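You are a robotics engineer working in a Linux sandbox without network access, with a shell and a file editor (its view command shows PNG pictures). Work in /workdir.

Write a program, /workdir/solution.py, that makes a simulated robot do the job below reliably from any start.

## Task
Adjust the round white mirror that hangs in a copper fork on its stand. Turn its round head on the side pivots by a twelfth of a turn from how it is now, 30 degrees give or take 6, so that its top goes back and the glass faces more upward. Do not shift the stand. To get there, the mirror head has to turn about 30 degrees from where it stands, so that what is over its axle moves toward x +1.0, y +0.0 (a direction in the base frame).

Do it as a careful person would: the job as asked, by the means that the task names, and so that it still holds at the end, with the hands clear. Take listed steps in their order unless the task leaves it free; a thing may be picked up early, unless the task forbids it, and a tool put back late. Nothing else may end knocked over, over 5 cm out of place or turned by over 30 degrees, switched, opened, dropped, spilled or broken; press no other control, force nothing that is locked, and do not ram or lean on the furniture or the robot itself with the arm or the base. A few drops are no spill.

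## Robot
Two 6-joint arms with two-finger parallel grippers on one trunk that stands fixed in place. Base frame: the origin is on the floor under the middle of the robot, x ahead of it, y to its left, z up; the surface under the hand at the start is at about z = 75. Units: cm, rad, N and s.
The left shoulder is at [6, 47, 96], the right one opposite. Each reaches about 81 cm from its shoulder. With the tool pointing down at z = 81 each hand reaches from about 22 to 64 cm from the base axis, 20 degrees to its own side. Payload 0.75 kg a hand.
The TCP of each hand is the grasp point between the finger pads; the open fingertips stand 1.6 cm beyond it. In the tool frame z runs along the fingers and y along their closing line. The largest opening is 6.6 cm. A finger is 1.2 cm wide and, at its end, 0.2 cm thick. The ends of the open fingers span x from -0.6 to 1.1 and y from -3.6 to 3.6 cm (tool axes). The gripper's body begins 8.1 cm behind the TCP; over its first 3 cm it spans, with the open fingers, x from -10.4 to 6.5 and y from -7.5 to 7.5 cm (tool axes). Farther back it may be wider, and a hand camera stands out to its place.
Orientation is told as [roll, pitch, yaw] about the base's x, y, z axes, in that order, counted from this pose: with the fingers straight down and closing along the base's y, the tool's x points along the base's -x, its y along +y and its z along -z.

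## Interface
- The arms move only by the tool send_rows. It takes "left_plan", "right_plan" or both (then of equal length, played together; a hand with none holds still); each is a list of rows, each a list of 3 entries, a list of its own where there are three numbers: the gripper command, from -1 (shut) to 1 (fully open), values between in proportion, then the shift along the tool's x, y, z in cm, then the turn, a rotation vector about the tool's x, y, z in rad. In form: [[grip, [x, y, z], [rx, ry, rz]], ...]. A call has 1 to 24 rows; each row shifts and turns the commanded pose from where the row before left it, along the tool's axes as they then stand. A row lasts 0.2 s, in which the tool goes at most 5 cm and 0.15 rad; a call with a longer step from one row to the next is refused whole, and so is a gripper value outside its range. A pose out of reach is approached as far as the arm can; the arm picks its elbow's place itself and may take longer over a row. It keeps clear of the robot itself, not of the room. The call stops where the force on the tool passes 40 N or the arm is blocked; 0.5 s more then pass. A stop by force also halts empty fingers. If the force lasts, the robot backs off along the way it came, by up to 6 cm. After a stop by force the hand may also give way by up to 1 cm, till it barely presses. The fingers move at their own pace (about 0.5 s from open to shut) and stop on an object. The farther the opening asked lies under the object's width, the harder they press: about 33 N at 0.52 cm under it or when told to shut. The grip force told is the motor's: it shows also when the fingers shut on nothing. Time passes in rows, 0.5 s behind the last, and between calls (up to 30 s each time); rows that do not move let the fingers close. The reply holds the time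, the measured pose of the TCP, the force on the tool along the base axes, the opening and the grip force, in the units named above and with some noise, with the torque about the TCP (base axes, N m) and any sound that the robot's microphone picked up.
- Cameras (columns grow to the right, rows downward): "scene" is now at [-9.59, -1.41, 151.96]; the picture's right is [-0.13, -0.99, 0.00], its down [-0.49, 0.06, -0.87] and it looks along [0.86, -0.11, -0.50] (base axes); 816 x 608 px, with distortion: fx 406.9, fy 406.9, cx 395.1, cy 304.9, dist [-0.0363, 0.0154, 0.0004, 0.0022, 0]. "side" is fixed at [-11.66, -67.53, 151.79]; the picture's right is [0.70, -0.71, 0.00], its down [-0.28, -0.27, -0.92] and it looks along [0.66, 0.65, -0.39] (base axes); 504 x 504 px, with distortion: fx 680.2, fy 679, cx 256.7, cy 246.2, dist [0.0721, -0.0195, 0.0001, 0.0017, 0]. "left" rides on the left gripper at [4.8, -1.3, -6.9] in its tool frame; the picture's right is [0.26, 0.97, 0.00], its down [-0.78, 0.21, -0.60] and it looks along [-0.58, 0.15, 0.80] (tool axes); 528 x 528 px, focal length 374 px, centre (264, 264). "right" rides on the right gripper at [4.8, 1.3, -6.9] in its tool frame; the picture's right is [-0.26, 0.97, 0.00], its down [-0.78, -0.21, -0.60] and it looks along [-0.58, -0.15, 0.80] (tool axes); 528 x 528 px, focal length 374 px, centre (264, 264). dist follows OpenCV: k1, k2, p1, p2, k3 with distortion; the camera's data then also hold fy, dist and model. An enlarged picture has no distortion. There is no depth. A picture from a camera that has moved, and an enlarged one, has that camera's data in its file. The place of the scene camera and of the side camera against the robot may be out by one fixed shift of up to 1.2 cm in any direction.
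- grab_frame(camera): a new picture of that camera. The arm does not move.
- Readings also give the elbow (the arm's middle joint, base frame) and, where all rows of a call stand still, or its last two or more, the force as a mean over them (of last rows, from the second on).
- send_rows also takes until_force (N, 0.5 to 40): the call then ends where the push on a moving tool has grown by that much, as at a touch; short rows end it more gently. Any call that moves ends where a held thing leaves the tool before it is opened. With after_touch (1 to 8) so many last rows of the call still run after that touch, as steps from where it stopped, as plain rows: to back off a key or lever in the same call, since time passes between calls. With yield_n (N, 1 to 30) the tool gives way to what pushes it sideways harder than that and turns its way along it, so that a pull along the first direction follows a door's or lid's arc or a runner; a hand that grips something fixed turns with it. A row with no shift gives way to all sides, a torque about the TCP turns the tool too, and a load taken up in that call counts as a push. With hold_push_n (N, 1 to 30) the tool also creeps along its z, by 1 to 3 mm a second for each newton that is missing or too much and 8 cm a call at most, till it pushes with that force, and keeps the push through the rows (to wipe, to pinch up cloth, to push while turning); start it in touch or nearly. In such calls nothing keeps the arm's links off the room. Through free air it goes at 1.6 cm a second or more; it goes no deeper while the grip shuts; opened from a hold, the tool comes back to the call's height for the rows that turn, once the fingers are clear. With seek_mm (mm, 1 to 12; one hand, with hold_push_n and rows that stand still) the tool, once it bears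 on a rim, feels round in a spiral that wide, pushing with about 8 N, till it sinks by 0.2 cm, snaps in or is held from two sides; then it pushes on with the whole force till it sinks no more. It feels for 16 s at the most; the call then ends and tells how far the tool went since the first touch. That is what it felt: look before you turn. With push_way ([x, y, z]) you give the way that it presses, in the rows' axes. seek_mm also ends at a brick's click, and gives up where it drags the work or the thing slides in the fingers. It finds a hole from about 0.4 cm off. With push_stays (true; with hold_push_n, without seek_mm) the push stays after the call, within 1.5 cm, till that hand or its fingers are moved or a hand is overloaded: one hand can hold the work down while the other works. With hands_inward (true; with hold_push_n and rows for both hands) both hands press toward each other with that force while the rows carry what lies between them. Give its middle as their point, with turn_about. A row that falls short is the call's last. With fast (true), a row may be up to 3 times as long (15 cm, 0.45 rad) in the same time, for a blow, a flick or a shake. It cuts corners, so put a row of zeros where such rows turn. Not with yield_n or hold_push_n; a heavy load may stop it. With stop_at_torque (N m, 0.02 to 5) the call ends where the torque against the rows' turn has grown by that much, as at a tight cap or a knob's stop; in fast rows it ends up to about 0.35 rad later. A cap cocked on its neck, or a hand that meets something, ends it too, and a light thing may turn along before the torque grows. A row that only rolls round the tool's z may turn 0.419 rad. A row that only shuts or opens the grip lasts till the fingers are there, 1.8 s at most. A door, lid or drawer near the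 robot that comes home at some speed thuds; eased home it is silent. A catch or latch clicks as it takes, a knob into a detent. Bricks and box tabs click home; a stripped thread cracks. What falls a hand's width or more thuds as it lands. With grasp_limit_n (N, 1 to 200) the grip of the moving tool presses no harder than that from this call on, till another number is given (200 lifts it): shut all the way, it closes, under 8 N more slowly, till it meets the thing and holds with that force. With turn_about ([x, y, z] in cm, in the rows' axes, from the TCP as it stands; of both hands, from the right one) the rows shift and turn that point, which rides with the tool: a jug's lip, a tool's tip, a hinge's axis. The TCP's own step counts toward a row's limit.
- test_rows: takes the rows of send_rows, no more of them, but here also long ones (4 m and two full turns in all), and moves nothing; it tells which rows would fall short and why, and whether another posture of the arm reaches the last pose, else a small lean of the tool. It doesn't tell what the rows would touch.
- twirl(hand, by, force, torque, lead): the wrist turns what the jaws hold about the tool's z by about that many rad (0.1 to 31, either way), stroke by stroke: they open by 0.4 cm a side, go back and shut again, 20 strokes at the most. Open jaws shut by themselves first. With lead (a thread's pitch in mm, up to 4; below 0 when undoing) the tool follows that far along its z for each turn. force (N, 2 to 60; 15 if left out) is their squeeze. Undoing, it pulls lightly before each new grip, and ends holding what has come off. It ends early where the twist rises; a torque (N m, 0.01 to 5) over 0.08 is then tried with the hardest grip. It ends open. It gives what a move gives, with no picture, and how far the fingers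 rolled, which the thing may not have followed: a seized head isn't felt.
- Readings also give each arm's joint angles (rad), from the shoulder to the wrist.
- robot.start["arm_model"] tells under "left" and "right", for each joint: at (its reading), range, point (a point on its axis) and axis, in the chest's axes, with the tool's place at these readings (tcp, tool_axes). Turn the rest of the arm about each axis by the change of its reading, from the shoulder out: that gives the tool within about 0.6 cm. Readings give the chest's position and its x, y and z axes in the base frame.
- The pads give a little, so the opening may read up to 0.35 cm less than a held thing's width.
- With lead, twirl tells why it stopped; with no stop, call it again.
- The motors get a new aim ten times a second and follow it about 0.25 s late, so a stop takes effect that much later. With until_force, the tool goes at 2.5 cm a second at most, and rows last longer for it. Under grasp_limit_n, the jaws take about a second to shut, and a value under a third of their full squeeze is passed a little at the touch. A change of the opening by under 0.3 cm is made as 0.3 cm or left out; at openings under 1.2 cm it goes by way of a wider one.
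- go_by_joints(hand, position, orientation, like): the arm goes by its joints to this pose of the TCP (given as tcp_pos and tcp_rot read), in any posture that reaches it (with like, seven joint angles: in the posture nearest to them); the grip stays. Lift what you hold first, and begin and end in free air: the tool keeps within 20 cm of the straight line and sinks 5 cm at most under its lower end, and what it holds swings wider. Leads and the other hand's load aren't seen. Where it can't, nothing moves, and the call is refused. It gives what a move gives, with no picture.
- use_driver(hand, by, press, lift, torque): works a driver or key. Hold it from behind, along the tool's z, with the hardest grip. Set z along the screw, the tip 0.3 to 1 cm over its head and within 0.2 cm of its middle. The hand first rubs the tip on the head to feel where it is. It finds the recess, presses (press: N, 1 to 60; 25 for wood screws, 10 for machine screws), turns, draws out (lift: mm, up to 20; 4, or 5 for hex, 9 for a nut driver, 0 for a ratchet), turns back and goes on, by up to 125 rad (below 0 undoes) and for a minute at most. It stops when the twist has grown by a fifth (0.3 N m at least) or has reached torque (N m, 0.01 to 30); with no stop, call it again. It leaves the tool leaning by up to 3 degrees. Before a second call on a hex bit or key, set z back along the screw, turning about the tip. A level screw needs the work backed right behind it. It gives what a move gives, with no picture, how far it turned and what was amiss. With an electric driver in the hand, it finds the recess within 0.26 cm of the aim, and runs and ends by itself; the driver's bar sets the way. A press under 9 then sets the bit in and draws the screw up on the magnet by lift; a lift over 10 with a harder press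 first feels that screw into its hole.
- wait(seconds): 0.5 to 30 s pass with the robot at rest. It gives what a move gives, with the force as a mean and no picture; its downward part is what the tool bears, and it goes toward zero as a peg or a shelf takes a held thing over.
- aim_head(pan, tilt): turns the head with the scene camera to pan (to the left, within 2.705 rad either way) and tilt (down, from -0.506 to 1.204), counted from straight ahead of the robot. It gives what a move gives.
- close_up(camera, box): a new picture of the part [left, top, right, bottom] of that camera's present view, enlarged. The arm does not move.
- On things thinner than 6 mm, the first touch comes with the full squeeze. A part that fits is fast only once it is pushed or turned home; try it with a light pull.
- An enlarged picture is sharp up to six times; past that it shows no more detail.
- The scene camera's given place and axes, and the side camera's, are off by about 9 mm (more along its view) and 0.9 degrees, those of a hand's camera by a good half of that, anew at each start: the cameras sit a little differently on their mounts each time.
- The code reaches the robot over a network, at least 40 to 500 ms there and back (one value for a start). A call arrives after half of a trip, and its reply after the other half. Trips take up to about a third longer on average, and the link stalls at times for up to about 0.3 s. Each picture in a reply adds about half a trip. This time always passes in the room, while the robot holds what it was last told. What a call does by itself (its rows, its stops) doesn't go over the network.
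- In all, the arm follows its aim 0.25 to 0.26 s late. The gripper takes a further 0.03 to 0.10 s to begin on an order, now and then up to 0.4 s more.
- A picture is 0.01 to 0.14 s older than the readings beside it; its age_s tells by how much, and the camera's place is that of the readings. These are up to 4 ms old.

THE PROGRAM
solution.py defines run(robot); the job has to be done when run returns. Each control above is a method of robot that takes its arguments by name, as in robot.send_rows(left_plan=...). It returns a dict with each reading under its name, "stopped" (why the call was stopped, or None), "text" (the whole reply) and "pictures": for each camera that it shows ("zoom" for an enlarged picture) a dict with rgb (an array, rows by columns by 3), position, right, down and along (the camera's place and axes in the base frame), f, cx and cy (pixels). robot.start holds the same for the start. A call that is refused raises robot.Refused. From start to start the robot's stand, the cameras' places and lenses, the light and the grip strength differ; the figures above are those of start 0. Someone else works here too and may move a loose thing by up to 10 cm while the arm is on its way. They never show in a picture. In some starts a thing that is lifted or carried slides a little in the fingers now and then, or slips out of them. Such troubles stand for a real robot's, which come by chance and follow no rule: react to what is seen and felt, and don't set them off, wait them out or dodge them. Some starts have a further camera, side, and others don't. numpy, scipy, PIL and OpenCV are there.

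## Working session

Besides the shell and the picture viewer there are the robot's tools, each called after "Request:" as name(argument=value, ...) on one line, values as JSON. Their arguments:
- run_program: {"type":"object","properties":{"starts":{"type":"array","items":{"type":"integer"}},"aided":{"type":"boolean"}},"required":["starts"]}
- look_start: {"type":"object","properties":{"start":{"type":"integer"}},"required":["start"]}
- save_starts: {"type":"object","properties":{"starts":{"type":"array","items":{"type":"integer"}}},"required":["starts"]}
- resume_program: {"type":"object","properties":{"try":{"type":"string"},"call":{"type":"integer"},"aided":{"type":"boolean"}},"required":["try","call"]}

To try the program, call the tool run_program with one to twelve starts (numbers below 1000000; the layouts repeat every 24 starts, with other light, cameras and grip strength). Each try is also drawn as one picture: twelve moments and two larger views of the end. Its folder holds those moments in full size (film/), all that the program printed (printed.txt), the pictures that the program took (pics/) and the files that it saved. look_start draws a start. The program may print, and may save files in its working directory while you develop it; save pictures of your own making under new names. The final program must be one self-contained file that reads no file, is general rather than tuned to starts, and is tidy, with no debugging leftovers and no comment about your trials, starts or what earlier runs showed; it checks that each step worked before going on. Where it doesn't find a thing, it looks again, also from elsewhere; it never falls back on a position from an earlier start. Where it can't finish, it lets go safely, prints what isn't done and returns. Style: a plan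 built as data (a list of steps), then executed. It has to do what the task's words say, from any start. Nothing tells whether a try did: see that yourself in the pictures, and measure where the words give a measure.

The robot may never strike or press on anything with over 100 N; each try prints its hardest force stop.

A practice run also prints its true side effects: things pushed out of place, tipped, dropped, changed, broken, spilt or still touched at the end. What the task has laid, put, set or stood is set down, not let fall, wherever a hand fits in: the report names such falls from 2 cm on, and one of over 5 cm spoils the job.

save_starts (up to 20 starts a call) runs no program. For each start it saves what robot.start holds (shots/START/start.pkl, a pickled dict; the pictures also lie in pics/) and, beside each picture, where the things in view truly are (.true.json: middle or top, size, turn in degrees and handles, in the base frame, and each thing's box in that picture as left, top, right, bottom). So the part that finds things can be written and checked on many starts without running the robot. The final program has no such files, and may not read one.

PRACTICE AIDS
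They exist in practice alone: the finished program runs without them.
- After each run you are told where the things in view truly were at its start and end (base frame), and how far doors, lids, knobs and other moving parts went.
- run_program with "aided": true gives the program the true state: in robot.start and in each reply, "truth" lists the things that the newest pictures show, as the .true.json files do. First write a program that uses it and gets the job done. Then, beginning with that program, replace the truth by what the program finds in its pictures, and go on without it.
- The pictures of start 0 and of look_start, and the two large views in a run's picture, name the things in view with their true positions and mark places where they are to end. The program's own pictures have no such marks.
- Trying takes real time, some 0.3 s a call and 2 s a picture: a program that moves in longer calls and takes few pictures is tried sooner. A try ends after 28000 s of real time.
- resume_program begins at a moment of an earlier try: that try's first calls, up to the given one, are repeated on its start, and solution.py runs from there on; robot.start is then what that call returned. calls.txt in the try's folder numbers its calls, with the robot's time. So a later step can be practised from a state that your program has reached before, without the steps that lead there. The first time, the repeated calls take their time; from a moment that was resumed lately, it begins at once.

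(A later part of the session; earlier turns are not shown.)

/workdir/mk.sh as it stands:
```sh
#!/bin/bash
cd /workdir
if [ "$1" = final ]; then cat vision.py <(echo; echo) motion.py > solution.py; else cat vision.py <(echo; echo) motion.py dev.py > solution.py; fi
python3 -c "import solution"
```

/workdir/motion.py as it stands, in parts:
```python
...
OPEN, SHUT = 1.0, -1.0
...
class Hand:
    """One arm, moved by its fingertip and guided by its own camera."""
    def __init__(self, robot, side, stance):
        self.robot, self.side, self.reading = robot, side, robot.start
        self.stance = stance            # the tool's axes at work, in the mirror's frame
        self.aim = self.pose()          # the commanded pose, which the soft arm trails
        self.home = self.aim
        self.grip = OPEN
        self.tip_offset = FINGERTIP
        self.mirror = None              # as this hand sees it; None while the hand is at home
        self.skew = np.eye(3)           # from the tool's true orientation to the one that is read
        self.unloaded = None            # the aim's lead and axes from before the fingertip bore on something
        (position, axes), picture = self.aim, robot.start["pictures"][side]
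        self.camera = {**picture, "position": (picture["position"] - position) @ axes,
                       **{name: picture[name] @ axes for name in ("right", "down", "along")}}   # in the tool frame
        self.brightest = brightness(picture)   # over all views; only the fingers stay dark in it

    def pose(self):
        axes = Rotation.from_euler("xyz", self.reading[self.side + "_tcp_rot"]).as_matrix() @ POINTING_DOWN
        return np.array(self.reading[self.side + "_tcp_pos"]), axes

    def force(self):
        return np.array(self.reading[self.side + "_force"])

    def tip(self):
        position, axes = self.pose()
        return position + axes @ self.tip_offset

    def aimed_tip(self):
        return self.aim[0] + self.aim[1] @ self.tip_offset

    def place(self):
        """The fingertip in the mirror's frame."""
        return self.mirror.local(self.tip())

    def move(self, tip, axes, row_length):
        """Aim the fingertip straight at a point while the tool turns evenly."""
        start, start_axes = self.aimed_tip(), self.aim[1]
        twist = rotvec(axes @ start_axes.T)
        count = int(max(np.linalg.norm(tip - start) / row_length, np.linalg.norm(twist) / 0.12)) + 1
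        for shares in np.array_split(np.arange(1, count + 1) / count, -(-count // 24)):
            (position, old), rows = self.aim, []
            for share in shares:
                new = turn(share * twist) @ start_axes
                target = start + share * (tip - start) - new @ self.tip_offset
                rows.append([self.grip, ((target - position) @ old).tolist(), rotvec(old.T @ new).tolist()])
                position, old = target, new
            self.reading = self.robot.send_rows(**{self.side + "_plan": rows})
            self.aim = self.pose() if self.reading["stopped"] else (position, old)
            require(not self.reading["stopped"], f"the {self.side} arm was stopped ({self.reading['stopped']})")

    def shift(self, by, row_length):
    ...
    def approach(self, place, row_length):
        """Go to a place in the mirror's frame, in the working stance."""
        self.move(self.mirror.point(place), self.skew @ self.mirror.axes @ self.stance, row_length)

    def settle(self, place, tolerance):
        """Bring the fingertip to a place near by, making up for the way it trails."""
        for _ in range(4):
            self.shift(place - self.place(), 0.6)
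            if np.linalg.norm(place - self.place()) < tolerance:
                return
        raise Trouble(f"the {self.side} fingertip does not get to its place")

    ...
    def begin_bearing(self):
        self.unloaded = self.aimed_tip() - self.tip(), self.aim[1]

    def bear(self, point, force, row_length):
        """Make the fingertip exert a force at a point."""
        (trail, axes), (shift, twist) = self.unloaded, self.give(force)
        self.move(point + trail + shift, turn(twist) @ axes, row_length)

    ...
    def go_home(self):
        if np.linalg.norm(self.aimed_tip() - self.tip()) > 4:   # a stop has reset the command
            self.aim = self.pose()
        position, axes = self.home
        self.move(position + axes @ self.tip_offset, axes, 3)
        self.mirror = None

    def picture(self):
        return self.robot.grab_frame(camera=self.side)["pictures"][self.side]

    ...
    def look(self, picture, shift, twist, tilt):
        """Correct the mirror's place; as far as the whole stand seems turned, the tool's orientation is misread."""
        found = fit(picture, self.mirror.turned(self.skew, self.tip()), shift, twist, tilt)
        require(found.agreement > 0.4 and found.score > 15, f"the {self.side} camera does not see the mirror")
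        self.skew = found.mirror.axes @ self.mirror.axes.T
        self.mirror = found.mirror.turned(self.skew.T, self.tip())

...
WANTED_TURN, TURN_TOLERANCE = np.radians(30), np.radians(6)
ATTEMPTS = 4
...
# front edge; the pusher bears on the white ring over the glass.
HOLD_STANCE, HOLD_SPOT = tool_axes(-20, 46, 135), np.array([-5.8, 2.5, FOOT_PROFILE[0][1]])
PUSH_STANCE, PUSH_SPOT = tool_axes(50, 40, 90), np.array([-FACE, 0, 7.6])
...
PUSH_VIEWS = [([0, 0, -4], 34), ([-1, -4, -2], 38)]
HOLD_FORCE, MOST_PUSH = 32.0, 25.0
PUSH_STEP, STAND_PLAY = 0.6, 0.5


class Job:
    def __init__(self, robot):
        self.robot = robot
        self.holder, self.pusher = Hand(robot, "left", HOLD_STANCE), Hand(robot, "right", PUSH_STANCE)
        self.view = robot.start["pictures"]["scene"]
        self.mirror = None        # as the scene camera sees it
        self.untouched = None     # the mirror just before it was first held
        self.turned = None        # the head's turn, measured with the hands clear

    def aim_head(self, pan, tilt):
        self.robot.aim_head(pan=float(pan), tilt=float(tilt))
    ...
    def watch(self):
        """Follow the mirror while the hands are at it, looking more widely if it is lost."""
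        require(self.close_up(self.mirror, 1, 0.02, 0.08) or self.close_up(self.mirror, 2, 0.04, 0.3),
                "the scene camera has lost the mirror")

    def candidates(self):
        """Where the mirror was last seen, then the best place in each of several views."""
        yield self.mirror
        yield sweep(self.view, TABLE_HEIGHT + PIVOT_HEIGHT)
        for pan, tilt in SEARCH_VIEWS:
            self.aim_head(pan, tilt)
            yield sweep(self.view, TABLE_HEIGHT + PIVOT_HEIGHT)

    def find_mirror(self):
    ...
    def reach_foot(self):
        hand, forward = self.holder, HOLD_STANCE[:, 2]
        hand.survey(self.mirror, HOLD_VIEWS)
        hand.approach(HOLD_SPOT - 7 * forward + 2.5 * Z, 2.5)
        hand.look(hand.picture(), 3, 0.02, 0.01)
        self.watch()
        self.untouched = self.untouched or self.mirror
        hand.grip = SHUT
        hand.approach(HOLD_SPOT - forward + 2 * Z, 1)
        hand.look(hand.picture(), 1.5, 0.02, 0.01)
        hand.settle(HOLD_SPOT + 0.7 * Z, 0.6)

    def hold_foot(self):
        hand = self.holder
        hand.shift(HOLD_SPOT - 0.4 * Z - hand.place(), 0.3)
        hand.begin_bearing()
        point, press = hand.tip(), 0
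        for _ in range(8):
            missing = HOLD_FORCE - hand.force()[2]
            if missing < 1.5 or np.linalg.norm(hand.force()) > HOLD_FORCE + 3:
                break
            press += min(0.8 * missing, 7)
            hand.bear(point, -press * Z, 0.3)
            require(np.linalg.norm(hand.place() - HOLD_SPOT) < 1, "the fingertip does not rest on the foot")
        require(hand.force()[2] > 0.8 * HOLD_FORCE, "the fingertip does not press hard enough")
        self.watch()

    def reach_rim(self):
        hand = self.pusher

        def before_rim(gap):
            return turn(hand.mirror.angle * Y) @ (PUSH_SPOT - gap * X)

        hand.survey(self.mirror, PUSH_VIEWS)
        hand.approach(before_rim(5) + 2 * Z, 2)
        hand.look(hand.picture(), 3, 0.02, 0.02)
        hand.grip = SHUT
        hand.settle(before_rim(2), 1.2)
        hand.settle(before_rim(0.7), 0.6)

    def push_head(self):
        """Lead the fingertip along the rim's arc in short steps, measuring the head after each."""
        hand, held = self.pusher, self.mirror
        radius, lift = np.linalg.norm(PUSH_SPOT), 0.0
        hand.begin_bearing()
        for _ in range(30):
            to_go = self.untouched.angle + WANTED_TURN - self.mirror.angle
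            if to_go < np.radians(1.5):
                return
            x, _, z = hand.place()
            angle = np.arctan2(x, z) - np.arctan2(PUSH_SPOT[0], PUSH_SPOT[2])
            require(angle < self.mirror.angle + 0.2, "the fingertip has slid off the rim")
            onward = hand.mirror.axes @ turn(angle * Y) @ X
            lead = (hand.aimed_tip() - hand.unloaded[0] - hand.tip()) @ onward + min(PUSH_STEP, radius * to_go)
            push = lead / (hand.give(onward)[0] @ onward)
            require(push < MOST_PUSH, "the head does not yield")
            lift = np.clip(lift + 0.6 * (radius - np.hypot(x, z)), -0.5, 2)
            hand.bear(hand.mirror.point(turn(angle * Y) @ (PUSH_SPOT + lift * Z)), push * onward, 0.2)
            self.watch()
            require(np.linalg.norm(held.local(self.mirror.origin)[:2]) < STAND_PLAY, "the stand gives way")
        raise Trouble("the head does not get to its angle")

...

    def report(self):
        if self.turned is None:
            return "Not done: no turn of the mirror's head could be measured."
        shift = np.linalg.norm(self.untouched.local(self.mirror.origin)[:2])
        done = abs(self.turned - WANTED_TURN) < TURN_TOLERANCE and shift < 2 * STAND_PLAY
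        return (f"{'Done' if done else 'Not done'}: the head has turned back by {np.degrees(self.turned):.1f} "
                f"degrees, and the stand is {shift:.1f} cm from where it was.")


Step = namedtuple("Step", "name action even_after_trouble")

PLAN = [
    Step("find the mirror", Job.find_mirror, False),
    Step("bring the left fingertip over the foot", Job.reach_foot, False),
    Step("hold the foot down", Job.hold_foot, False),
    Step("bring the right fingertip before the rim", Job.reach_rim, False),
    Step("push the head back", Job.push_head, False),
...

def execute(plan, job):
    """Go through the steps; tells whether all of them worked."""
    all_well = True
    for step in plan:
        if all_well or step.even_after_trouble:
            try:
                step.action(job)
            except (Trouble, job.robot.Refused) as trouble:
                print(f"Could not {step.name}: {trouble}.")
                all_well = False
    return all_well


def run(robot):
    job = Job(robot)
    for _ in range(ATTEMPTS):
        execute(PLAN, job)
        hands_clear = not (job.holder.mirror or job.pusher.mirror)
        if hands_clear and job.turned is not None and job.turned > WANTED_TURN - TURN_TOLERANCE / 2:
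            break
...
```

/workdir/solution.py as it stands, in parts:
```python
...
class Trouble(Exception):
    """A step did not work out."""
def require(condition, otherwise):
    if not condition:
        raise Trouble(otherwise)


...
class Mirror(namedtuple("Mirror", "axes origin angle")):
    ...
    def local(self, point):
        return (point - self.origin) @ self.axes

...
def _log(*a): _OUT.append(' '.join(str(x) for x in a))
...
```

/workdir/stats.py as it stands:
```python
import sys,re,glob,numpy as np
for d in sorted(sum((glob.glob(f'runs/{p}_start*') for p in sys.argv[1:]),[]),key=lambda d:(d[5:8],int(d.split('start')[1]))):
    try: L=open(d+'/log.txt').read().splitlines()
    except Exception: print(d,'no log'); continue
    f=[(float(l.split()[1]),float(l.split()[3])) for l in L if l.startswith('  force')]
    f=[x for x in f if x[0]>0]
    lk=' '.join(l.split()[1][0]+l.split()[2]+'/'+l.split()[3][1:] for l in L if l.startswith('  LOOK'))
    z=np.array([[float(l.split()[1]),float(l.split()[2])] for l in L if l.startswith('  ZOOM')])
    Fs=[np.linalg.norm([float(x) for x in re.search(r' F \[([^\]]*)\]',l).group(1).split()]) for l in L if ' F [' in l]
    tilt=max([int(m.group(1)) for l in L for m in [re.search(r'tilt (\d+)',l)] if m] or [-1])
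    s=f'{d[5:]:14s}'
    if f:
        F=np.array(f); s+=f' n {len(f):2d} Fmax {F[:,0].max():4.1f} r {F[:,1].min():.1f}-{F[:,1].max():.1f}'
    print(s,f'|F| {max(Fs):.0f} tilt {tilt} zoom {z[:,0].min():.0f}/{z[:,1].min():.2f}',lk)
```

```bash
cd /workdir && python3 stats.py 016 && grep -E "ZOOM|force" runs/016_start22/log.txt | cut -c1-150; grep -E "^l " runs/016_start22/log.txt | cut -c1-190 | sed -n 4,14p
```

```text
016_start22    n 10 Fmax 15.8 r 7.4-7.9 |F| 31 tilt 0 zoom 207/0.69 l124/.60 l83/.65 l36/.60 r246/.68 r167/.63
016_start23    n 11 Fmax 18.8 r 7.2-8.0 |F| 34 tilt 0 zoom 185/0.68 l184/.64 l73/.64 l26/.50 r257/.71 r185/.65
016_start24    n 10 Fmax 13.1 r 7.4-7.8 |F| 33 tilt 0 zoom 186/0.69 l134/.60 l60/.59 l25/.54 r239/.70 r166/.61
016_start25    n 10 Fmax 15.5 r 7.4-7.8 |F| 32 tilt 0 zoom 193/0.69 l180/.61 l77/.63 l37/.60 r251/.71 r183/.69
016_start26    n 10 Fmax 17.3 r 7.4-7.9 |F| 33 tilt 0 zoom 197/0.68 l125/.57 l98/.66 l34/.58 r259/.73 r189/.68
016_start27    n 10 Fmax 13.6 r 7.4-7.8 |F| 35 tilt 0 zoom 196/0.69 l124/.56 l66/.58 l30/.51 r251/.70 r167/.60
016_start28    n 10 Fmax 17.2 r 7.4-7.9 |F| 35 tilt 0 zoom 193/0.69 l131/.60 l83/.64 l36/.57 r244/.67 r157/.61
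016_start29    n 10 Fmax 15.2 r 7.4-7.9 |F| 35 tilt 0 zoom 208/0.69 l183/.67 l61/.62 l27/.55 r249/.71 r159/.64
016_start30    n 11 Fmax 19.6 r 7.3-8.0 |F| 33 tilt 0 zoom 210/0.70 l191/.65 l77/.62 l24/.56 r216/.71 r168/.66
016_start31    n 10 Fmax 17.5 r 7.4-8.0 |F| 33 tilt 0 zoom 193/0.69 l146/.55 l68/.61 l24/.58 r261/.71 r156/.64
  ZOOM 293 0.69 ang -0.6 [48.68 -4.57 96.05] rot [ 0.7 -0.3  0.6] | TRUE 0.0 [46.2, -5.0, 96.0]
  ZOOM 272 0.72 ang -0.8 [48.69 -4.57 96.06] rot [ 0.7 -0.3  0.6] | TRUE 0.0 [46.2, -5.0, 96.0] yaw 0.0 tilt 0
  ZOOM 272 0.72 ang -0.8 [48.87 -4.74 96.07] rot [ 0.7 -0.2  1. ] | TRUE 0.0 [46.4, -5.2, 96.0] yaw 0.0 tilt 0
  force 4.5 r 7.93
  ZOOM 218 0.70 ang -0.7 [48.92 -4.74 96.04] rot [ 0.7 -0.2  1. ] | TRUE 0.0 [46.4, -5.2, 96.0] yaw 0.0 tilt 0
  force 4.8 r 7.46
  ZOOM 219 0.70 ang -0.7 [48.93 -4.73 96.02] rot [ 0.6 -0.2  1. ] | TRUE 0.0 [46.4, -5.2, 96.0] yaw 0.0 tilt 0
  force 8.8 r 7.67
  ZOOM 219 0.71 ang -0.1 [48.94 -4.73 96.02] rot [ 0.6 -0.2  1. ] | TRUE 0.5 [46.4, -5.2, 96.0] yaw 0.0 tilt 0
  force 12.7 r 7.61
  ZOOM 213 0.70 ang 2.3 [48.94 -4.74 96.03] rot [ 0.6 -0.2  1. ] | TRUE 3.3 [46.4, -5.2, 96.0] yaw 1.0 tilt 0
  force 15.7 r 7.93
  ZOOM 212 0.71 ang 8.0 [48.93 -4.74 96.03] rot [ 0.7 -0.3  1.1] | TRUE 8.5 [46.4, -5.2, 96.0] yaw 1.0 tilt 0
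  force 14.5 r 7.49
  ZOOM 207 0.73 ang 12.5 [48.93 -4.74 96.01] rot [ 0.6 -0.4  1.2] | TRUE 12.2 [46.4, -5.2, 96.0] yaw 1.0 tilt 0
  force 15.8 r 7.46
  ZOOM 251 0.76 ang 16.8 [48.96 -4.75 96.01] rot [ 0.7 -0.3  1.2] | TRUE 17.1 [46.4, -5.2, 96.0] yaw 1.0 tilt 0
  force 15.2 r 7.43
  ZOOM 243 0.76 ang 21.6 [48.95 -4.75 96.01] rot [ 0.7 -0.3  1.3] | TRUE 21.7 [46.4, -5.2, 96.0] yaw 1.0 tilt 0
  force 14.5 r 7.44
  ZOOM 243 0.77 ang 24.9 [48.94 -4.75 96.02] rot [ 0.7 -0.4  1.4] | TRUE 25.2 [46.4, -5.2, 96.0] yaw 1.0 tilt 0
  force 14.6 r 7.44
  ZOOM 243 0.77 ang 28.6 [48.94 -4.75 96.01] rot [ 0.7 -0.4  1.5] | TRUE 29.1 [46.4, -5.2, 96.0] yaw 1.0 tilt 0
  force 0.0 r 7.46
  ZOOM 287 0.74 ang 29.4 [49.01 -4.82 95.99] rot [ 0.7 -0.3  1.8] | TRUE 29.4 [46.5, -5.2, 96.0] yaw 1.0 tilt 0
l shift settle 18.5 tip [ -5.77   2.48 -18.81] lead [-0.1  -0.49  0.35] [-1. -0. -0.] F [-8. 14.  6.] TRUE 0.0 [46.2, -5.0, 96.0] yaw 0.0 tilt 0 
l shift hold_fo 20.1 tip [ -5.61   2.33 -19.34] lead [-0.29 -0.32 -0.2 ] [-1.  0. -0.] F [-10.  16.  12.] TRUE 0.0 [46.3, -5.1, 96.0] yaw 0.0 tilt 0 
l bear _b 22.2 tip [ -5.57   2.2  -19.36] lead [-0.79  0.57 -1.88] [ 1.  2. -0.] F [-4.  5. 18.] TRUE 0.0 [46.4, -5.2, 96.0] yaw 0.0 tilt 0 
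l bear _b 24.4 tip [ -5.57   2.18 -19.38] lead [-1.24  1.34 -3.57] [2. 3. 0.] F [-4.  6. 25.] TRUE 0.0 [46.4, -5.2, 96.0] yaw 0.0 tilt 0 
l bear _b 26.3 tip [ -5.57   2.17 -19.39] lead [-1.62  2.   -5.01] [4. 4. 1.] F [-0. -2. 31.] TRUE 0.0 [46.4, -5.2, 96.0] yaw 0.0 tilt 0 
l bear _b 72.6 tip [ -5.44   2.06 -19.32] lead [-0.42 -0.21 -0.27] [-0.  1. -0.] F [-8. 13. 10.] TRUE 29.4 [46.5, -5.2, 96.0] yaw 1.0 tilt 0 
l shift leave_f 74.0 tip [ -5.5    2.08 -19.33] lead [-0.37 -0.25  1.07] [-1.  0.  0.] F [ 5. -6. -3.] TRUE 29.4 [46.5, -5.2, 96.0] yaw 1.0 tilt 0 
l shift leave_f 75.3 tip [ -5.73   2.43 -19.37] lead [-0.14 -0.61  2.45] [-2. -1. -0.] F [  9. -16. -11.] TRUE 29.4 [46.5, -5.2, 96.0] yaw 1.0 tilt 0 
l shift leave_f 76.7 tip [ -5.72   2.42 -18.26] lead [-0.15 -0.6   2.72] [-2. -1. -0.] F [  8. -14. -11.] TRUE 29.4 [46.5, -5.2, 96.0] yaw 1.0 tilt 0 
l shift leave_f 78.6 tip [ -8.24   3.11 -13.6 ] lead [-0.24 -0.34  2.44] [-2. -0. -0.] F [  7. -16.  -9.] TRUE 29.4 [46.5, -5.2, 96.0] yaw 1.0 tilt 0 
l shift leave_f 80.3 tip [-16.14   5.52  -1.3 ] lead [-0.18  0.11  1.78] [-2.  0. -0.] F [  5. -18.  -2.] TRUE 29.4 [46.5, -5.2, 96.0] yaw 1.0 tilt 0 
```

```bash
cd /workdir && python3 - <<'E'
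m=open('motion.py').read()
def rep(a,b):
    global m
    assert m.count(a)==1,a
    m=m.replace(a,b)
rep('''        self.watch()
        self.untouched = self.untouched or self.mirror
        hand.grip = SHUT
        hand.approach(HOLD_SPOT - forward + 2 * Z, 1)
        hand.look(hand.picture(), 1.5, 0.02, 0.01)
        hand.settle(HOLD_SPOT + 0.7 * Z, 0.6)
''','''        self.watch()
        hand.grip = SHUT
        hand.approach(HOLD_SPOT - forward + 2 * Z, 1)
        before = self.mirror
        self.watch()
        require(self.shift_since(before) < 0.4, "the mirror has moved")
        self.untouched = self.untouched or self.mirror
        hand.settle(HOLD_SPOT + 0.7 * Z, 0.6)
''')
rep('''    def candidates(self):''','''    def shift_since(self, before):
        return np.linalg.norm(before.local(self.mirror.origin)[:2])

    def candidates(self):''')
old=m[m.index("    def hold_foot"):m.index("    def reach_rim")]
rep(old,'''    def press_foot(self, more):
        hand = self.holder
        self.press += more
        hand.bear(hand.tip(), -self.press * Z, 0.3)
        require(np.linalg.norm(hand.place() - HOLD_SPOT) < 1, "the fingertip does not rest on the foot")

    def hold_foot(self):
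        hand = self.holder
        hand.shift(HOLD_SPOT + [-0.1, 0.1, -0.4] - hand.place(), 0.3)
        hand.begin_bearing()
        self.press = 0
        while self.press < HOLD_FORCE and np.linalg.norm(hand.force()) < HOLD_FORCE - 1:
            self.press_foot(np.clip(0.8 * (HOLD_FORCE - np.linalg.norm(hand.force())), 1, 7))
        require(hand.force()[2] > 0.8 * HOLD_FORCE, "the fingertip does not press hard enough")
        self.watch()

''')
rep('''        hand, held = self.pusher, self.mirror
''','''        hand, held, first_press = self.pusher, self.mirror, self.press
''')
rep('''            require(push < MOST_PUSH, "the head does not yield")
''','''            require(push < MOST_PUSH, "the head does not yield")
            if push > HARD_PUSH and self.press == first_press:
                self.press_foot(EXTRA_HOLD)
''')
rep('''np.linalg.norm(held.local(self.mirror.origin)[:2]) < STAND_PLAY''','''self.shift_since(held) < STAND_PLAY''')
rep('''HOLD_FORCE, MOST_PUSH = 32.0, 25.0
PUSH_STEP, STAND_PLAY = 0.6, 0.5
''','''HOLD_FORCE, EXTRA_HOLD = 33.0, 3.5      # together just under the force that stops an arm
HARD_PUSH, MOST_PUSH = 18.0, 27.0
PUSH_STEP = 0.6
STAND_PLAY = 1.0
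''')
rep("np.array([-5.8, 2.5,","np.array([-6.0, 2.5,")
rep('''        self.turned = None        # the head's turn, measured with the hands clear
''','''        self.turned = None        # the head's turn, measured with the hands clear
        self.press = 0.0          # the holder's force beyond its first touch
''')
old=m[m.index("    def report(self)"):m.index("Step = namedtuple")]
rep(old,'''    def worth_another_attempt(self):
        if self.turned is None or self.holder.mirror or self.pusher.mirror:
            return True
        return self.turned < WANTED_TURN - TURN_TOLERANCE / 2 and self.shift_since(self.untouched) < STAND_PLAY

    def report(self):
        if self.turned is None:
            return "Not done: no turn of the mirror's head could be measured."
        shift = self.shift_since(self.untouched)
        done = abs(self.turned - WANTED_TURN) < TURN_TOLERANCE and shift < STAND_PLAY
        return (f"{'Done' if done else 'Not done'}: the head has turned back by {np.degrees(self.turned):.1f} "
                f"degrees, and the stand is {shift:.1f} cm from where it was.")


''')
old=m[m.index("def execute"):]
rep(old,'''def execute(plan, job):
    all_well = True
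    for step in plan:
        if all_well or step.even_after_trouble:
            try:
                step.action(job)
            except (Trouble, job.robot.Refused) as trouble:
                print(f"Could not {step.name}: {trouble}.")
                all_well = False


def run(robot):
    job = Job(robot)
    for _ in range(ATTEMPTS):
        execute(PLAN, job)
        if not job.worth_another_attempt():
            break
    print(job.report())
''')
open('motion.py','w').write(m)
E
./mk.sh; echo "PUSH_SPOT[2]=6.3" >> solution.py
```

```text
(no output)
```

Request:
run_program(starts=[30,23,9,8], aided=true)

```text
start 30: the program ran to its end; ended at 233 s after 150 calls; force stops 1, the hardest at 40 N; side effects: none; picture: runs/017_start30/film.png
truly, at the start (base frame, cm): mirror head middle [51.2, -5.0, 96.0], turned to 0.0 degrees (shut 0.0, open 50.0); lid middle [55.0, 68.5, 87.7], turned -78.0 degrees
truly, at the end (base frame, cm): mirror head middle [52.5, -4.6, 96.0], turned to 28.4 degrees (shut 0.0, open 50.0); lid middle [55.0, 68.5, 87.7], turned -78.0 degrees
truly, parts that move: mirror head turns from 0 (shut) to 50 (open) degrees: 0 at the start, 0 to 28.4 on the way, 28.4 at the end; powder compact lid turns from 0 (shut) to 125 (open) degrees: 110 at the start, 110 to 110 on the way, 110 at the end; mirror light button slides from 0 (shut) to 2 (open) mm: -0 at the start, -0 to -0 on the way, -0 at the end; locking flap turns from 0 (shut) to 100 (open) degrees: -0 at the start, -0 to -0 on the way, -0 at the end
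Could not push the head back: the left arm was stopped (stopped in row 4 (left hand): the force on the tool passed its limit at 40 N (the readings are from after the stop); the commanded pose is now the measured one).
Could not push the head back: the stand gives way.
Not done: the head has turned back by 28.8 degrees, and the stand is 1.3 cm from where it was.

start 23: the program ran to its end; ended at 165 s after 105 calls; force stops 0; side effects: none; picture: runs/017_start23/film.png
truly, at the start (base frame, cm): mirror head middle [46.2, -5.0, 96.0], turned to 0.0 degrees (shut 0.0, open 50.0); lid middle [50.0, 68.5, 87.7], turned -78.0 degrees; lid middle [55.5, 46.5, 79.8], turned -70.0 degrees; rinsing dish middle [47.5, 58.0, 77.3], turned -90.0 degrees
truly, at the end (base frame, cm): mirror head middle [47.2, -5.0, 96.0], turned to 31.1 degrees (shut 0.0, open 50.0); lid middle [50.0, 68.5, 87.7], turned -78.0 degrees; lid middle [55.5, 46.5, 79.8], turned -70.0 degrees; rinsing dish middle [47.5, 58.0, 77.3], turned -90.0 degrees
truly, parts that move: mirror head turns from 0 (shut) to 50 (open) degrees: 0 at the start, 0 to 31.1 on the way, 31.1 at the end; powder compact lid turns from 0 (shut) to 125 (open) degrees: 110 at the start, 110 to 110 on the way, 110 at the end; mirror light button slides from 0 (shut) to 2 (open) mm: -0 at the start, -0 to -0 on the way, -0 at the end; locking flap turns from 0 (shut) to 100 (open) degrees: -0 at the start, -0 to -0 on the way, -0 at the end
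Could not push the head back: the stand gives way.
Done: the head has turned back by 31.3 degrees, and the stand is 1.0 cm from where it was.

start 9: the program ran to its end; ended at 154 s after 98 calls; force stops 1, the hardest at 40 N; side effects: none; picture: runs/017_start9/film.png
truly, at the start (base frame, cm): mirror head middle [46.2, -10.0, 96.0], turned to 0.0 degrees (shut 0.0, open 50.0); lid middle [50.0, 63.5, 87.7], turned -78.0 degrees; rinsing dish middle [47.5, 53.0, 77.3], turned -90.0 degrees; micellar water bottle middle [50.0, 63.5, 81.6], turned -78.0 degrees; lid middle [55.5, 41.5, 79.8], turned -70.0 degrees
truly, at the end (base frame, cm): mirror head middle [46.6, -9.8, 96.0], turned to 31.0 degrees (shut 0.0, open 50.0); lid middle [50.0, 63.5, 87.7], turned -78.0 degrees; rinsing dish middle [47.5, 53.0, 77.3], turned -90.0 degrees; micellar water bottle middle [50.0, 63.5, 81.6], turned -78.0 degrees; lid middle [55.5, 41.5, 79.8], turned -70.0 degrees
truly, parts that move: mirror head turns from 0 (shut) to 50 (open) degrees: 0 at the start, 0 to 31 on the way, 31 at the end; powder compact lid turns from 0 (shut) to 125 (open) degrees: 110 at the start, 110 to 110 on the way, 110 at the end; mirror light button slides from 0 (shut) to 2 (open) mm: -0 at the start, -0 to -0 on the way, -0 at the end; locking flap turns from 0 (shut) to 100 (open) degrees: -0 at the start, -0 to -0 on the way, -0 at the end
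Could not push the head back: the left arm was stopped (stopped in row 4 (left hand): the force on the tool passed its limit at 40 N (the readings are from after the stop); the commanded pose is now the measured one).
Done: the head has turned back by 31.8 degrees, and the stand is 0.4 cm from where it was.

start 8: the program ran to its end; ended at 99 s after 57 calls; force stops 0; side effects: none; picture: runs/017_start8/film.png
truly, at the start (base frame, cm): mirror head middle [46.2, -5.0, 96.0], turned to 0.0 degrees (shut 0.0, open 50.0); lid middle [50.0, 68.5, 87.7], turned -78.0 degrees; lid middle [55.5, 46.5, 79.8], turned -70.0 degrees; rinsing dish middle [47.5, 58.0, 77.3], turned -90.0 degrees
truly, at the end (base frame, cm): mirror head middle [46.8, -5.0, 96.0], turned to 29.5 degrees (shut 0.0, open 50.0); lid middle [50.0, 68.5, 87.7], turned -78.0 degrees; lid middle [55.5, 46.5, 79.8], turned -70.0 degrees; rinsing dish middle [47.5, 58.0, 77.3], turned -90.0 degrees
truly, parts that move: mirror head turns from 0 (shut) to 50 (open) degrees: 0 at the start, 0 to 29.5 on the way, 29.5 at the end; powder compact lid turns from 0 (shut) to 125 (open) degrees: 110 at the start, 110 to 110 on the way, 110 at the end; mirror light button slides from 0 (shut) to 2 (open) mm: -0 at the start, -0 to -0 on the way, -0 at the end; locking flap turns from 0 (shut) to 100 (open) degrees: -0 at the start, -0 to -0 on the way, -0 at the end
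Done: the head has turned back by 30.3 degrees, and the stand is 0.6 cm from where it was.
```

```bash
cd /workdir && grep -vE "ZOOM|LOOK" runs/017_start9/log.txt | sed -n 4,38p | cut -c1-190; echo; grep -E "bear|force" runs/017_start23/log.txt | sed -n 1,32p | cut -c1-175
```

```text
l shift settle 18.0 tip [ -5.92   2.26 -18.73] lead [-0.1  -0.48  0.47] [-1.  0.  0.] F [-9. 21.  6.] TRUE 0.0 [46.2, -10.0, 96.0] yaw 0.0 tilt 0 
l shift hold_fo 19.6 tip [ -5.79   2.23 -19.41] lead [-0.41 -0.11 -0.  ] [-1.  1. -0.] F [ 1. -7.  5.] TRUE 0.0 [46.2, -10.0, 96.0] yaw 0.0 tilt 0 
l bear _b 21.8 tip [ -5.79   2.22 -19.45] lead [-0.89  0.68 -1.9 ] [1. 2. 1.] F [  7. -20.  10.] TRUE 0.0 [46.2, -10.0, 96.0] yaw 0.0 tilt 0 
l bear _b 24.1 tip [ -5.81   2.25 -19.46] lead [-1.33  1.42 -3.86] [3. 3. 1.] F [  4. -10.  19.] TRUE 0.0 [46.2, -10.0, 96.0] yaw 0.0 tilt 0 
l bear _b 26.3 tip [ -5.82   2.25 -19.47] lead [-1.81  2.23 -5.77] [4. 5. 2.] F [ 1. -1. 28.] TRUE 0.0 [46.2, -10.0, 96.0] yaw 0.0 tilt 0 
l bear _b 27.7 tip [ -5.83   2.25 -19.47] lead [-2.08  2.67 -6.85] [5. 5. 2.] F [-3.  8. 35.] TRUE 0.0 [46.2, -10.0, 96.0] yaw 0.0 tilt 0 
r approa survey 31.6 tip [-18.78   0.26  11.14] lead [-0.07  0.26 -0.09] [0. 0. 0.] F [0. 1. 7.] Fl [-2.  6. 35.] TRUE 0.0 [46.2, -10.0, 96.0] yaw 0.0 tilt 0 
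r approa reach_r 34.5 tip [-6.41 -0.27  7.66] lead [0.28 0.26 0.51] [ 1. -0. -0.] F [-10.  -9.  -2.] Fl [-3.  5. 35.] TRUE 0.0 [46.2, -10.0, 96.0] yaw 0.0 tilt 0 
r shift settle 37.2 tip [-3.04  0.06  6.3 ] lead [0.23 0.2  0.48] [ 1. -0. -0.] F [-12.  -9.  -3.] Fl [-1.  5. 36.] TRUE 0.0 [46.2, -10.0, 96.0] yaw 0.0 tilt 0 
r shift settle 38.5 tip [-1.78  0.06  6.37] lead [0.23 0.14 0.38] [ 1.  0. -0.] F [-14.  -8.  -4.] Fl [-2.  5. 36.] TRUE 0.0 [46.2, -10.0, 96.0] yaw 0.0 tilt 0 
r bear _b 40.0 tip [-1.09 -0.18  6.57] lead [0.17 0.1  0.2 ] [ 1. -0. -0.] F [-7. -4.  2.] Fl [-2.  4. 36.] TRUE 0.0 [46.2, -10.0, 96.0] yaw 0.0 tilt 0 
  force 4.2 r 6.66
r bear _b 42.1 tip [-0.92  0.01  6.04] lead [ 0.65 -0.13  0.59] [ 0. -0. -1.] F [-18. -10.  -3.] Fl [-2.  3. 36.] TRUE 0.0 [46.2, -10.0, 96.0] yaw 0.0 tilt 0 
  force 4.3 r 6.11
r bear _b 44.3 tip [-0.9   0.16  6.15] lead [ 1.2  -0.49  0.85] [ 1. -1. -1.] F [-22. -12.  -5.] Fl [-1.  2. 35.] TRUE 0.1 [46.2, -10.0, 96.0] yaw 0.0 tilt 0 
  force 8.0 r 6.22
r bear _b 46.5 tip [-0.78  0.26  6.24] lead [ 1.66 -0.86  1.08] [ 1. -2. -2.] F [-25.  -9.  -5.] Fl [-0.  1. 34.] TRUE 1.0 [46.2, -10.0, 96.0] yaw 0.0 tilt 0 
  force 12.2 r 6.29
r bear _b 48.7 tip [-0.3   0.3   6.83] lead [ 1.77 -1.13  0.67] [ 1. -1. -2.] F [-24.  -8.  -2.] Fl [-0.  2. 35.] TRUE 4.8 [46.2, -10.0, 96.0] yaw 0.0 tilt 0 
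  force 16.0 r 6.84
l bear _b 51.3 tip [ -5.64   2.13 -19.2 ] lead [0. 0. 0.] [0. 0. 0.] F [ 3. -7. -0.] TRUE 5.4 [46.2, -9.8, 96.0] yaw -2.0 tilt 0 stopped in row 4 (left hand): the force on the tool passed it
r bear _b 52.9 tip [-1.85  1.23  6.45] lead [ 1.79 -0.79  0.74] [ 1. -1. -2.] F [-9. -7. -6.] Fl [ 2. -6. -0.] TRUE 5.4 [46.2, -9.8, 96.0] yaw -2.0 tilt 0 
  force 0.0 r 6.71
r shift leave_r 54.7 tip [-4.34  0.58  9.97] lead [ 1.28 -1.15  1.23] [ 1. -2. -2.] F [12. 11.  0.] Fl [ 1. -5.  1.] TRUE 5.4 [46.2, -9.8, 96.0] yaw -2.0 tilt 0 
r shift leave_r 56.5 tip [-9.   -7.45 14.64] lead [ 0.94 -1.11  0.56] [ 1. -1. -2.] F [10. 10.  5.] Fl [ 2. -4. -0.] TRUE 5.4 [46.2, -9.8, 96.0] yaw -2.0 tilt 0 
r go_hom leave_r 59.2 tip [-16.73 -36.4   18.38] lead [ 0.35 -0.61 -0.32] [-1. -1. -2.] F [-10.   1. -13.] Fl [ 1. -2. -1.] TRUE 5.4 [46.2, -9.8, 96.0] yaw -2.0 tilt 0 
l bear _b 60.0 tip [ -5.96   2.08 -19.33] lead [-0.09 -0.05  0.13] [ 0. -0. -0.] F [ 2. -2.  0.] TRUE 5.4 [46.2, -9.8, 96.0] yaw -2.0 tilt 0 
l shift leave_f 61.2 tip [ -6.13   2.39 -19.43] lead [ 0.1  -0.37  1.56] [-1. -0. -0.] F [  6. -16.  -8.] TRUE 5.4 [46.2, -9.8, 96.0] yaw -2.0 tilt 0 
l shift leave_f 62.5 tip [ -6.19   2.45 -18.44] lead [ 0.16 -0.44  2.01] [-2. -1. -0.] F [  8. -16. -10.] TRUE 5.4 [46.2, -9.8, 96.0] yaw -2.0 tilt 0 
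l shift leave_f 64.3 tip [ -8.73   3.2  -13.81] lead [ 0.09 -0.24  1.76] [-1. -0. -0.] F [  9. -20.  -8.] TRUE 5.4 [46.2, -9.8, 96.0] yaw -2.0 tilt 0 
l shift leave_f 65.9 tip [-16.32   5.61  -1.62] lead [-0.16  0.2   1.21] [-1.  0. -0.] F [  5. -20.  -2.] TRUE 5.4 [46.2, -9.8, 96.0] yaw -2.0 tilt 0 
l go_hom leave_f 71.2 tip [-17.07  56.41  17.18] lead [ 0.42 -0.21  0.1 ] [1. 0. 0.] F [ -9.  -1. -13.] TRUE 5.4 [46.2, -9.8, 96.0] yaw -2.0 tilt 0 
l approa survey 79.7 tip [-5.17 18.35  6.57] lead [ 0.27 -0.5  -0.18] [ 0. -0. -1.] F [-10.  13.  -4.] TRUE 5.4 [46.2, -9.8, 96.0] yaw -2.0 tilt 0 
l approa reach_f 83.2 tip [-10.59   4.3  -11.76] lead [ 0.01 -0.13 -0.2 ] [ 0. -0.  0.] F [-6. 19.  3.] TRUE 5.4 [46.2, -9.8, 96.0] yaw -2.0 tilt 0 
l approa reach_f 86.4 tip [ -7.04   2.91 -16.46] lead [ 0.38 -0.18 -0.31] [-0. -0.  0.] F [-8. 19.  5.] TRUE 5.4 [46.2, -9.8, 96.0] yaw -2.0 tilt 0 

l bear _b 21.9 tip [ -5.84   2.4  -19.42] lead [-0.62  0.46 -1.82] [1. 2. 0.] F [-5.  7. 17.] TRUE 0.0 [46.3, -5.0, 96.0] yaw 0.0 tilt 0 
l bear _b 24.0 tip [ -5.82   2.39 -19.44] lead [-1.03  1.12 -3.46] [2. 3. 1.] F [-8. 13. 26.] TRUE 0.0 [46.3, -5.1, 96.0] yaw 0.0 tilt 0 
l bear _b 25.3 tip [ -5.82   2.38 -19.43] lead [-1.17  1.37 -4.04] [3. 3. 0.] F [-8. 13. 31.] TRUE 0.0 [46.3, -5.1, 96.0] yaw 0.0 tilt 0 
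r bear _b 37.8 tip [-0.9  -0.14  6.56] lead [0.2  0.12 0.15] [ 1.  0. -0.] F [-5. -5.  2.] Fl [-8. 11. 30.] TRUE 0.0 [46.3, -5.1, 96.0] yaw 0.0 tilt 0 
  force 4.4 r 6.63
r bear _b 40.1 tip [-0.83  0.19  6.02] lead [ 0.76 -0.26  0.55] [ 1. -1. -1.] F [-20. -13.  -6.] Fl [-5.  7. 30.] TRUE 0.0 [46.3, -5.1, 96.0] yaw 0.0 tilt 0 
  force 4.6 r 6.08
r bear _b 42.3 tip [-0.81  0.3   6.21] lead [ 1.3  -0.66  0.73] [ 1. -1. -1.] F [-20. -11.  -4.] Fl [-3.  2. 26.] TRUE 0.1 [46.4, -5.1, 96.0] yaw 1.0 tilt 0 
  force 8.9 r 6.26
r bear _b 44.7 tip [-0.64  0.37  6.48] lead [ 1.71 -1.03  0.68] [ 1. -1. -2.] F [-24. -13.  -3.] Fl [-0.  1. 26.] TRUE 0.2 [46.5, -5.1, 96.0] yaw 1.0 tilt 0 
  force 13.2 r 6.51
r bear _b 47.0 tip [-0.3   0.35  6.38] lead [ 1.98 -1.28  0.69] [ 1. -2. -2.] F [-27. -11.  -3.] Fl [-1.  3. 26.] TRUE 0.3 [46.7, -5.0, 96.0] yaw 1.0 tilt 1 
  force 16.7 r 6.39
l bear _b 49.3 tip [ -5.46   2.31 -19.3 ] lead [-1.75  1.79 -4.99] [3. 4. 1.] F [-2.  8. 30.] TRUE 0.4 [46.9, -4.9, 96.1] yaw 1.0 tilt 1 
r bear _b 50.8 tip [0.01 0.33 6.17] lead [ 2.24 -1.49  0.69] [ 1. -2. -2.] F [-30. -12.  -3.] Fl [ 1.  2. 30.] TRUE 0.4 [47.0, -4.9, 96.1] yaw 1.0 tilt 1 
  force 19.2 r 6.17
r bear _b 53.0 tip [0.54 0.3  6.2 ] lead [ 2.26 -1.67  0.54] [ 1. -1. -2.] F [-31. -12.  -4.] Fl [ 1.  2. 31.] TRUE 1.5 [47.4, -4.8, 96.1] yaw 1.0 tilt 2 
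  force 21.5 r 6.23
r bear _b 55.6 tip [-0.18  0.98  6.04] lead [ 0.94 -0.45  0.52] [ 1. -1. -1.] F [-22. -13.  -5.] Fl [ 2. -1. 27.] TRUE 1.7 [46.9, -5.0, 96.0] yaw 1.0 tilt 0 
  force 0.0 r 6.04
l bear _b 65.3 tip [ -5.29   2.37 -19.38] lead [-0.28 -0.37 -0.11] [-1.  1. -0.] F [-4.  5.  7.] TRUE 1.7 [46.9, -5.0, 96.0] yaw 1.0 tilt 0 
l bear _b 99.0 tip [ -5.71   2.43 -19.42] lead [-0.8   0.27 -1.75] [ 1.  2. -0.] F [-2. -1. 17.] TRUE 1.7 [46.9, -5.0, 96.0] yaw 1.0 tilt 0 
l bear _b 101.1 tip [ -5.7    2.44 -19.44] lead [-1.24  0.93 -3.43] [2. 3. 0.] F [-6. 13. 24.] TRUE 1.7 [46.9, -5.0, 96.0] yaw 1.0 tilt 0 
l bear _b 102.5 tip [ -5.69   2.44 -19.44] lead [-1.52  1.36 -4.43] [3. 4. 1.] F [-1.  2. 29.] TRUE 1.7 [46.9, -5.0, 96.0] yaw 1.0 tilt 0 
l bear _b 103.8 tip [ -5.69   2.44 -19.44] lead [-1.72  1.68 -5.19] [4. 4. 0.] F [-4.  8. 34.] TRUE 1.7 [46.9, -5.0, 96.0] yaw 1.0 tilt 0 
r bear _b 116.2 tip [-0.84 -0.24  6.5 ] lead [0.26 0.18 0.36] [ 1. -0.  0.] F [-10.  -9.  -0.] Fl [-4.  6. 34.] TRUE 1.7 [46.9, -5.0, 96.0] yaw 1.0 tilt 0 
  force 4.4 r 6.56
r bear _b 118.4 tip [-0.7   0.03  6.32] lead [ 0.74 -0.16  0.45] [ 1. -1. -1.] F [-19. -12.  -6.] Fl [-3.  5. 34.] TRUE 1.7 [46.9, -5.0, 96.0] yaw 1.0 tilt 0 
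  force 5.0 r 6.35
r bear _b 120.6 tip [-0.69  0.24  6.34] lead [ 1.34 -0.64  0.56] [ 1. -1. -1.] F [-22. -11.  -4.] Fl [-3.  5. 33.] TRUE 1.7 [46.9, -5.0, 96.0] yaw 1.0 tilt 0 
  force 8.8 r 6.37
r bear _b 122.7 tip [-0.45  0.32  6.55] lead [ 1.71 -1.05  0.5 ] [ 0. -1. -2.] F [-18.  -6.   2.] Fl [-1.  4. 31.] TRUE 1.8 [47.1, -5.0, 96.0] yaw 2.0 tilt 0 
```

```bash
cd /workdir && cat > t11.py <<'E'
import glob,re,numpy as np,sys
np.set_printoptions(precision=2,suppress=True,linewidth=200)
vec=lambda l,k:np.array([float(x) for x in re.search(k+r' \[([^\]]*)\]',l).group(1).split()])
rows=[]
for d in sorted(sum((glob.glob(f'runs/{p}_start*') for p in sys.argv[1:]),[])):
    L=open(d+'/log.txt').read().splitlines()
    i=[k for k,l in enumerate(L) if l.startswith('r approa')]
    if not i: continue
    h=[l for l in L[:i[0]] if l.startswith('l bear')]
    j=[k for k,l in enumerate(L) if l.startswith('r shift leave')][0]
    later=np.array([vec(l,'Fl') for l in L[i[0]:j] if l.startswith('r ')])
    F=vec(h[-1],' F'); rows.append(np.r_[F,vec(h[-1],'lead')[2],np.median(later[-8:],0),max(np.linalg.norm(F),np.linalg.norm(later,axis=1).max())])
    print(d[5:].ljust(12),len(h),rows[-1])
R=np.array(rows)
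A=np.c_[R[:,:3],np.ones(len(R))]; c=np.linalg.lstsq(A,R[:,6],rcond=None)[0]; print(c,(A@c-R[:,6]).std(),R[:,6].std())
for k in (0,.2,.3,.4): e=R[:,2]-k*R[:,1]-R[:,6]; print(k,e.mean().round(2),e.std().round(2))
E
python3 t11.py 013 014 015 016 017
```

```text
014_start10  4 [-6.   13.   33.   -5.04 -2.    4.   32.   35.97]
014_start12  3 [-5.    6.   32.   -4.91 -4.    4.5  31.   33.62]
014_start9   4 [-0.   -2.   32.   -6.27 -0.5   1.   32.   34.01]
015_start11  3 [-2.   -1.   31.   -5.26 -1.    4.   29.   36.28]
015_start13  3 [-6.   10.   32.   -4.86 -4.    5.5  31.   34.06]
015_start14  3 [-5.   10.   32.   -5.02  0.    4.   31.   33.9 ]
015_start15  3 [-5.    6.   32.   -5.02 -3.    3.   31.   33.38]
015_start16  4 [ 1.   -8.   31.   -5.5   1.   -3.   31.   32.31]
015_start17  3 [-3.    1.   31.   -5.02 -2.    2.   30.   31.21]
015_start18  3 [-5.    8.   31.   -4.74 -3.    4.5  31.   32.8 ]
015_start19  3 [-4.    6.   32.   -4.54 -2.    3.   30.   33.97]
015_start20  4 [-6.    9.   34.   -5.38 -2.    1.   31.5  35.68]
015_start21  3 [-3.    8.   32.   -5.07 -2.    4.   32.   33.12]
016_start22  3 [-0.   -2.   31.   -5.01 -3.    4.   30.   33.  ]
016_start23  3 [-6.    8.   32.   -5.01  0.    1.   30.   33.91]
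016_start24  4 [ 3.   -5.   32.   -6.43  2.5  -3.5  33.   34.37]
016_start25  4 [ 0.    1.   32.   -6.4   1.   -3.   32.5  34.07]
016_start26  4 [-3.    5.   32.   -5.45 -1.    1.   31.   33.44]
016_start27  4 [-4.    6.   34.   -6.09 -2.    3.   34.   36.62]
016_start28  4 [-5.   13.   32.   -6.19 -1.    2.5  32.   34.9 ]
016_start29  4 [-4.    5.   34.   -5.63 -2.    2.   34.   35.28]
016_start30  5 [-1.    4.   33.   -6.36  0.    0.   32.5  34.25]
016_start31  3 [-3.   10.   31.   -5.97 -1.    1.   30.   32.71]
017_start23  3 [-8.   13.   31.   -4.04 -0.5   2.   28.5  35.19]
017_start30  5 [-1.   -2.   35.   -6.73 -2.    0.5  34.5  36.07]
017_start8   3 [-8.   13.   32.   -4.71  2.    2.   30.5  36.25]
017_start9   4 [-3.    8.   35.   -6.85 -1.    2.5  35.5  36.4 ]
[ 0.42  0.11  1.15 -4.92] 0.6230006671645554 1.632993161855452
0 0.76 0.91
0.2 -0.3 1.15
0.3 -0.83 1.6
0.4 -1.36 2.1
```

```bash
cd /workdir && python3 - <<'E'
m=open('motion.py').read()
def rep(a,b):
    global m
    assert m.count(a)==1,a
    m=m.replace(a,b)
old=m[m.index("    def press_foot"):m.index("    def reach_rim")]
rep(old,'''    def hold_foot(self):
        hand = self.holder
        hand.shift(HOLD_SPOT + [-0.1, 0.1, -0.4] - hand.place(), 0.3)
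        hand.begin_bearing()
        point, press = hand.tip(), 0.0
        while hand.force()[2] < HOLD_FORCE - 1.5 and np.linalg.norm(hand.force()) < HOLD_FORCE + 2.5:
            press += np.clip(0.6 * (HOLD_FORCE - hand.force()[2]), 1, 7)
            require(press < HOLD_FORCE + 5, "the fingertip meets no resistance")
            hand.bear(point, -press * Z, 0.3)
            require(np.linalg.norm(hand.place() - HOLD_SPOT) < 1, "the fingertip does not rest on the foot")
        require(hand.force()[2] > 0.8 * HOLD_FORCE, "the fingertip does not press hard enough")
        self.watch()

''')
rep("hand, held, first_press = self.pusher, self.mirror, self.press","hand, held = self.pusher, self.mirror")
rep('''            if push > HARD_PUSH and self.press == first_press:
                self.press_foot(EXTRA_HOLD)
''','')
rep('''HOLD_FORCE, EXTRA_HOLD = 33.0, 3.5      # together just under the force that stops an arm
HARD_PUSH, MOST_PUSH = 18.0, 27.0
''','''HOLD_FORCE, MOST_PUSH = 34.0, 26.0      # both leave room for the joints' friction under the 40 N stop
''')
rep('''        self.press = 0.0          # the holder's force beyond its first touch
''','')
rep('''            self.aim = self.pose() if self.reading["stopped"] else (position, old)
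            require(not self.reading["stopped"], f"the {self.side} arm was stopped ({self.reading['stopped']})")
''','''            self.aim = position, old
            if self.reading["stopped"]:   # a stop sets both arms' commands to their measured poses
                self.partner.reading = self.reading
                self.aim, self.partner.aim = self.pose(), self.partner.pose()
                raise Trouble(self.reading["stopped"])
''')
rep('''        if np.linalg.norm(self.aimed_tip() - self.tip()) > 4:   # a stop has reset the command
            self.aim = self.pose()
''','')
rep('''        self.grip = OPEN
        self.tip_offset''','''        self.partner = None
        self.grip = OPEN
        self.tip_offset''')
rep('''        self.view = robot.start["pictures"]["scene"]
''','''        self.holder.partner, self.pusher.partner = self.pusher, self.holder
        self.view = robot.start["pictures"]["scene"]
''')
rep('self.shift_since(held) < STAND_PLAY, "the stand gives way"','self.shift_since(held) < 0.8 * STAND_PLAY, "the stand gives way"')
open('motion.py','w').write(m)
E
./mk.sh; cat >> solution.py <<'E'

# ---- fault injection
_N={'sweep':0,'left':0,'right':0,'watch':0,'find':0}
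_sw=sweep
def sweep(p,h):
    _N['sweep']+=1; r=_sw(p,h); _log('  SWEEP',None if r is None else r.origin)
    return None if _N['sweep'] in (1,2,3) else r
_ff=Hand.find_fingertips
def _f(s,p):
    _N[s.side]+=1
    if _N[s.side]==2: raise Trouble('injected')
    _ff(s,p)
Hand.find_fingertips=_f
_w=Job.watch
def _ww(s):
    _w(s)
    if s.mirror.angle>np.radians(17) and not _N['watch']: _N['watch']=1; raise Trouble('injected at 17 degrees')
Job.watch=_ww
def _fm(s):
    Job.find_mirror(s); _N['find']+=1
    if _N['find']==1: s.mirror=s.mirror._replace(origin=s.mirror.origin+[-5,8,0])
PLAN[0]=PLAN[0]._replace(action=_fm)
E
```

```text
(no output)
```

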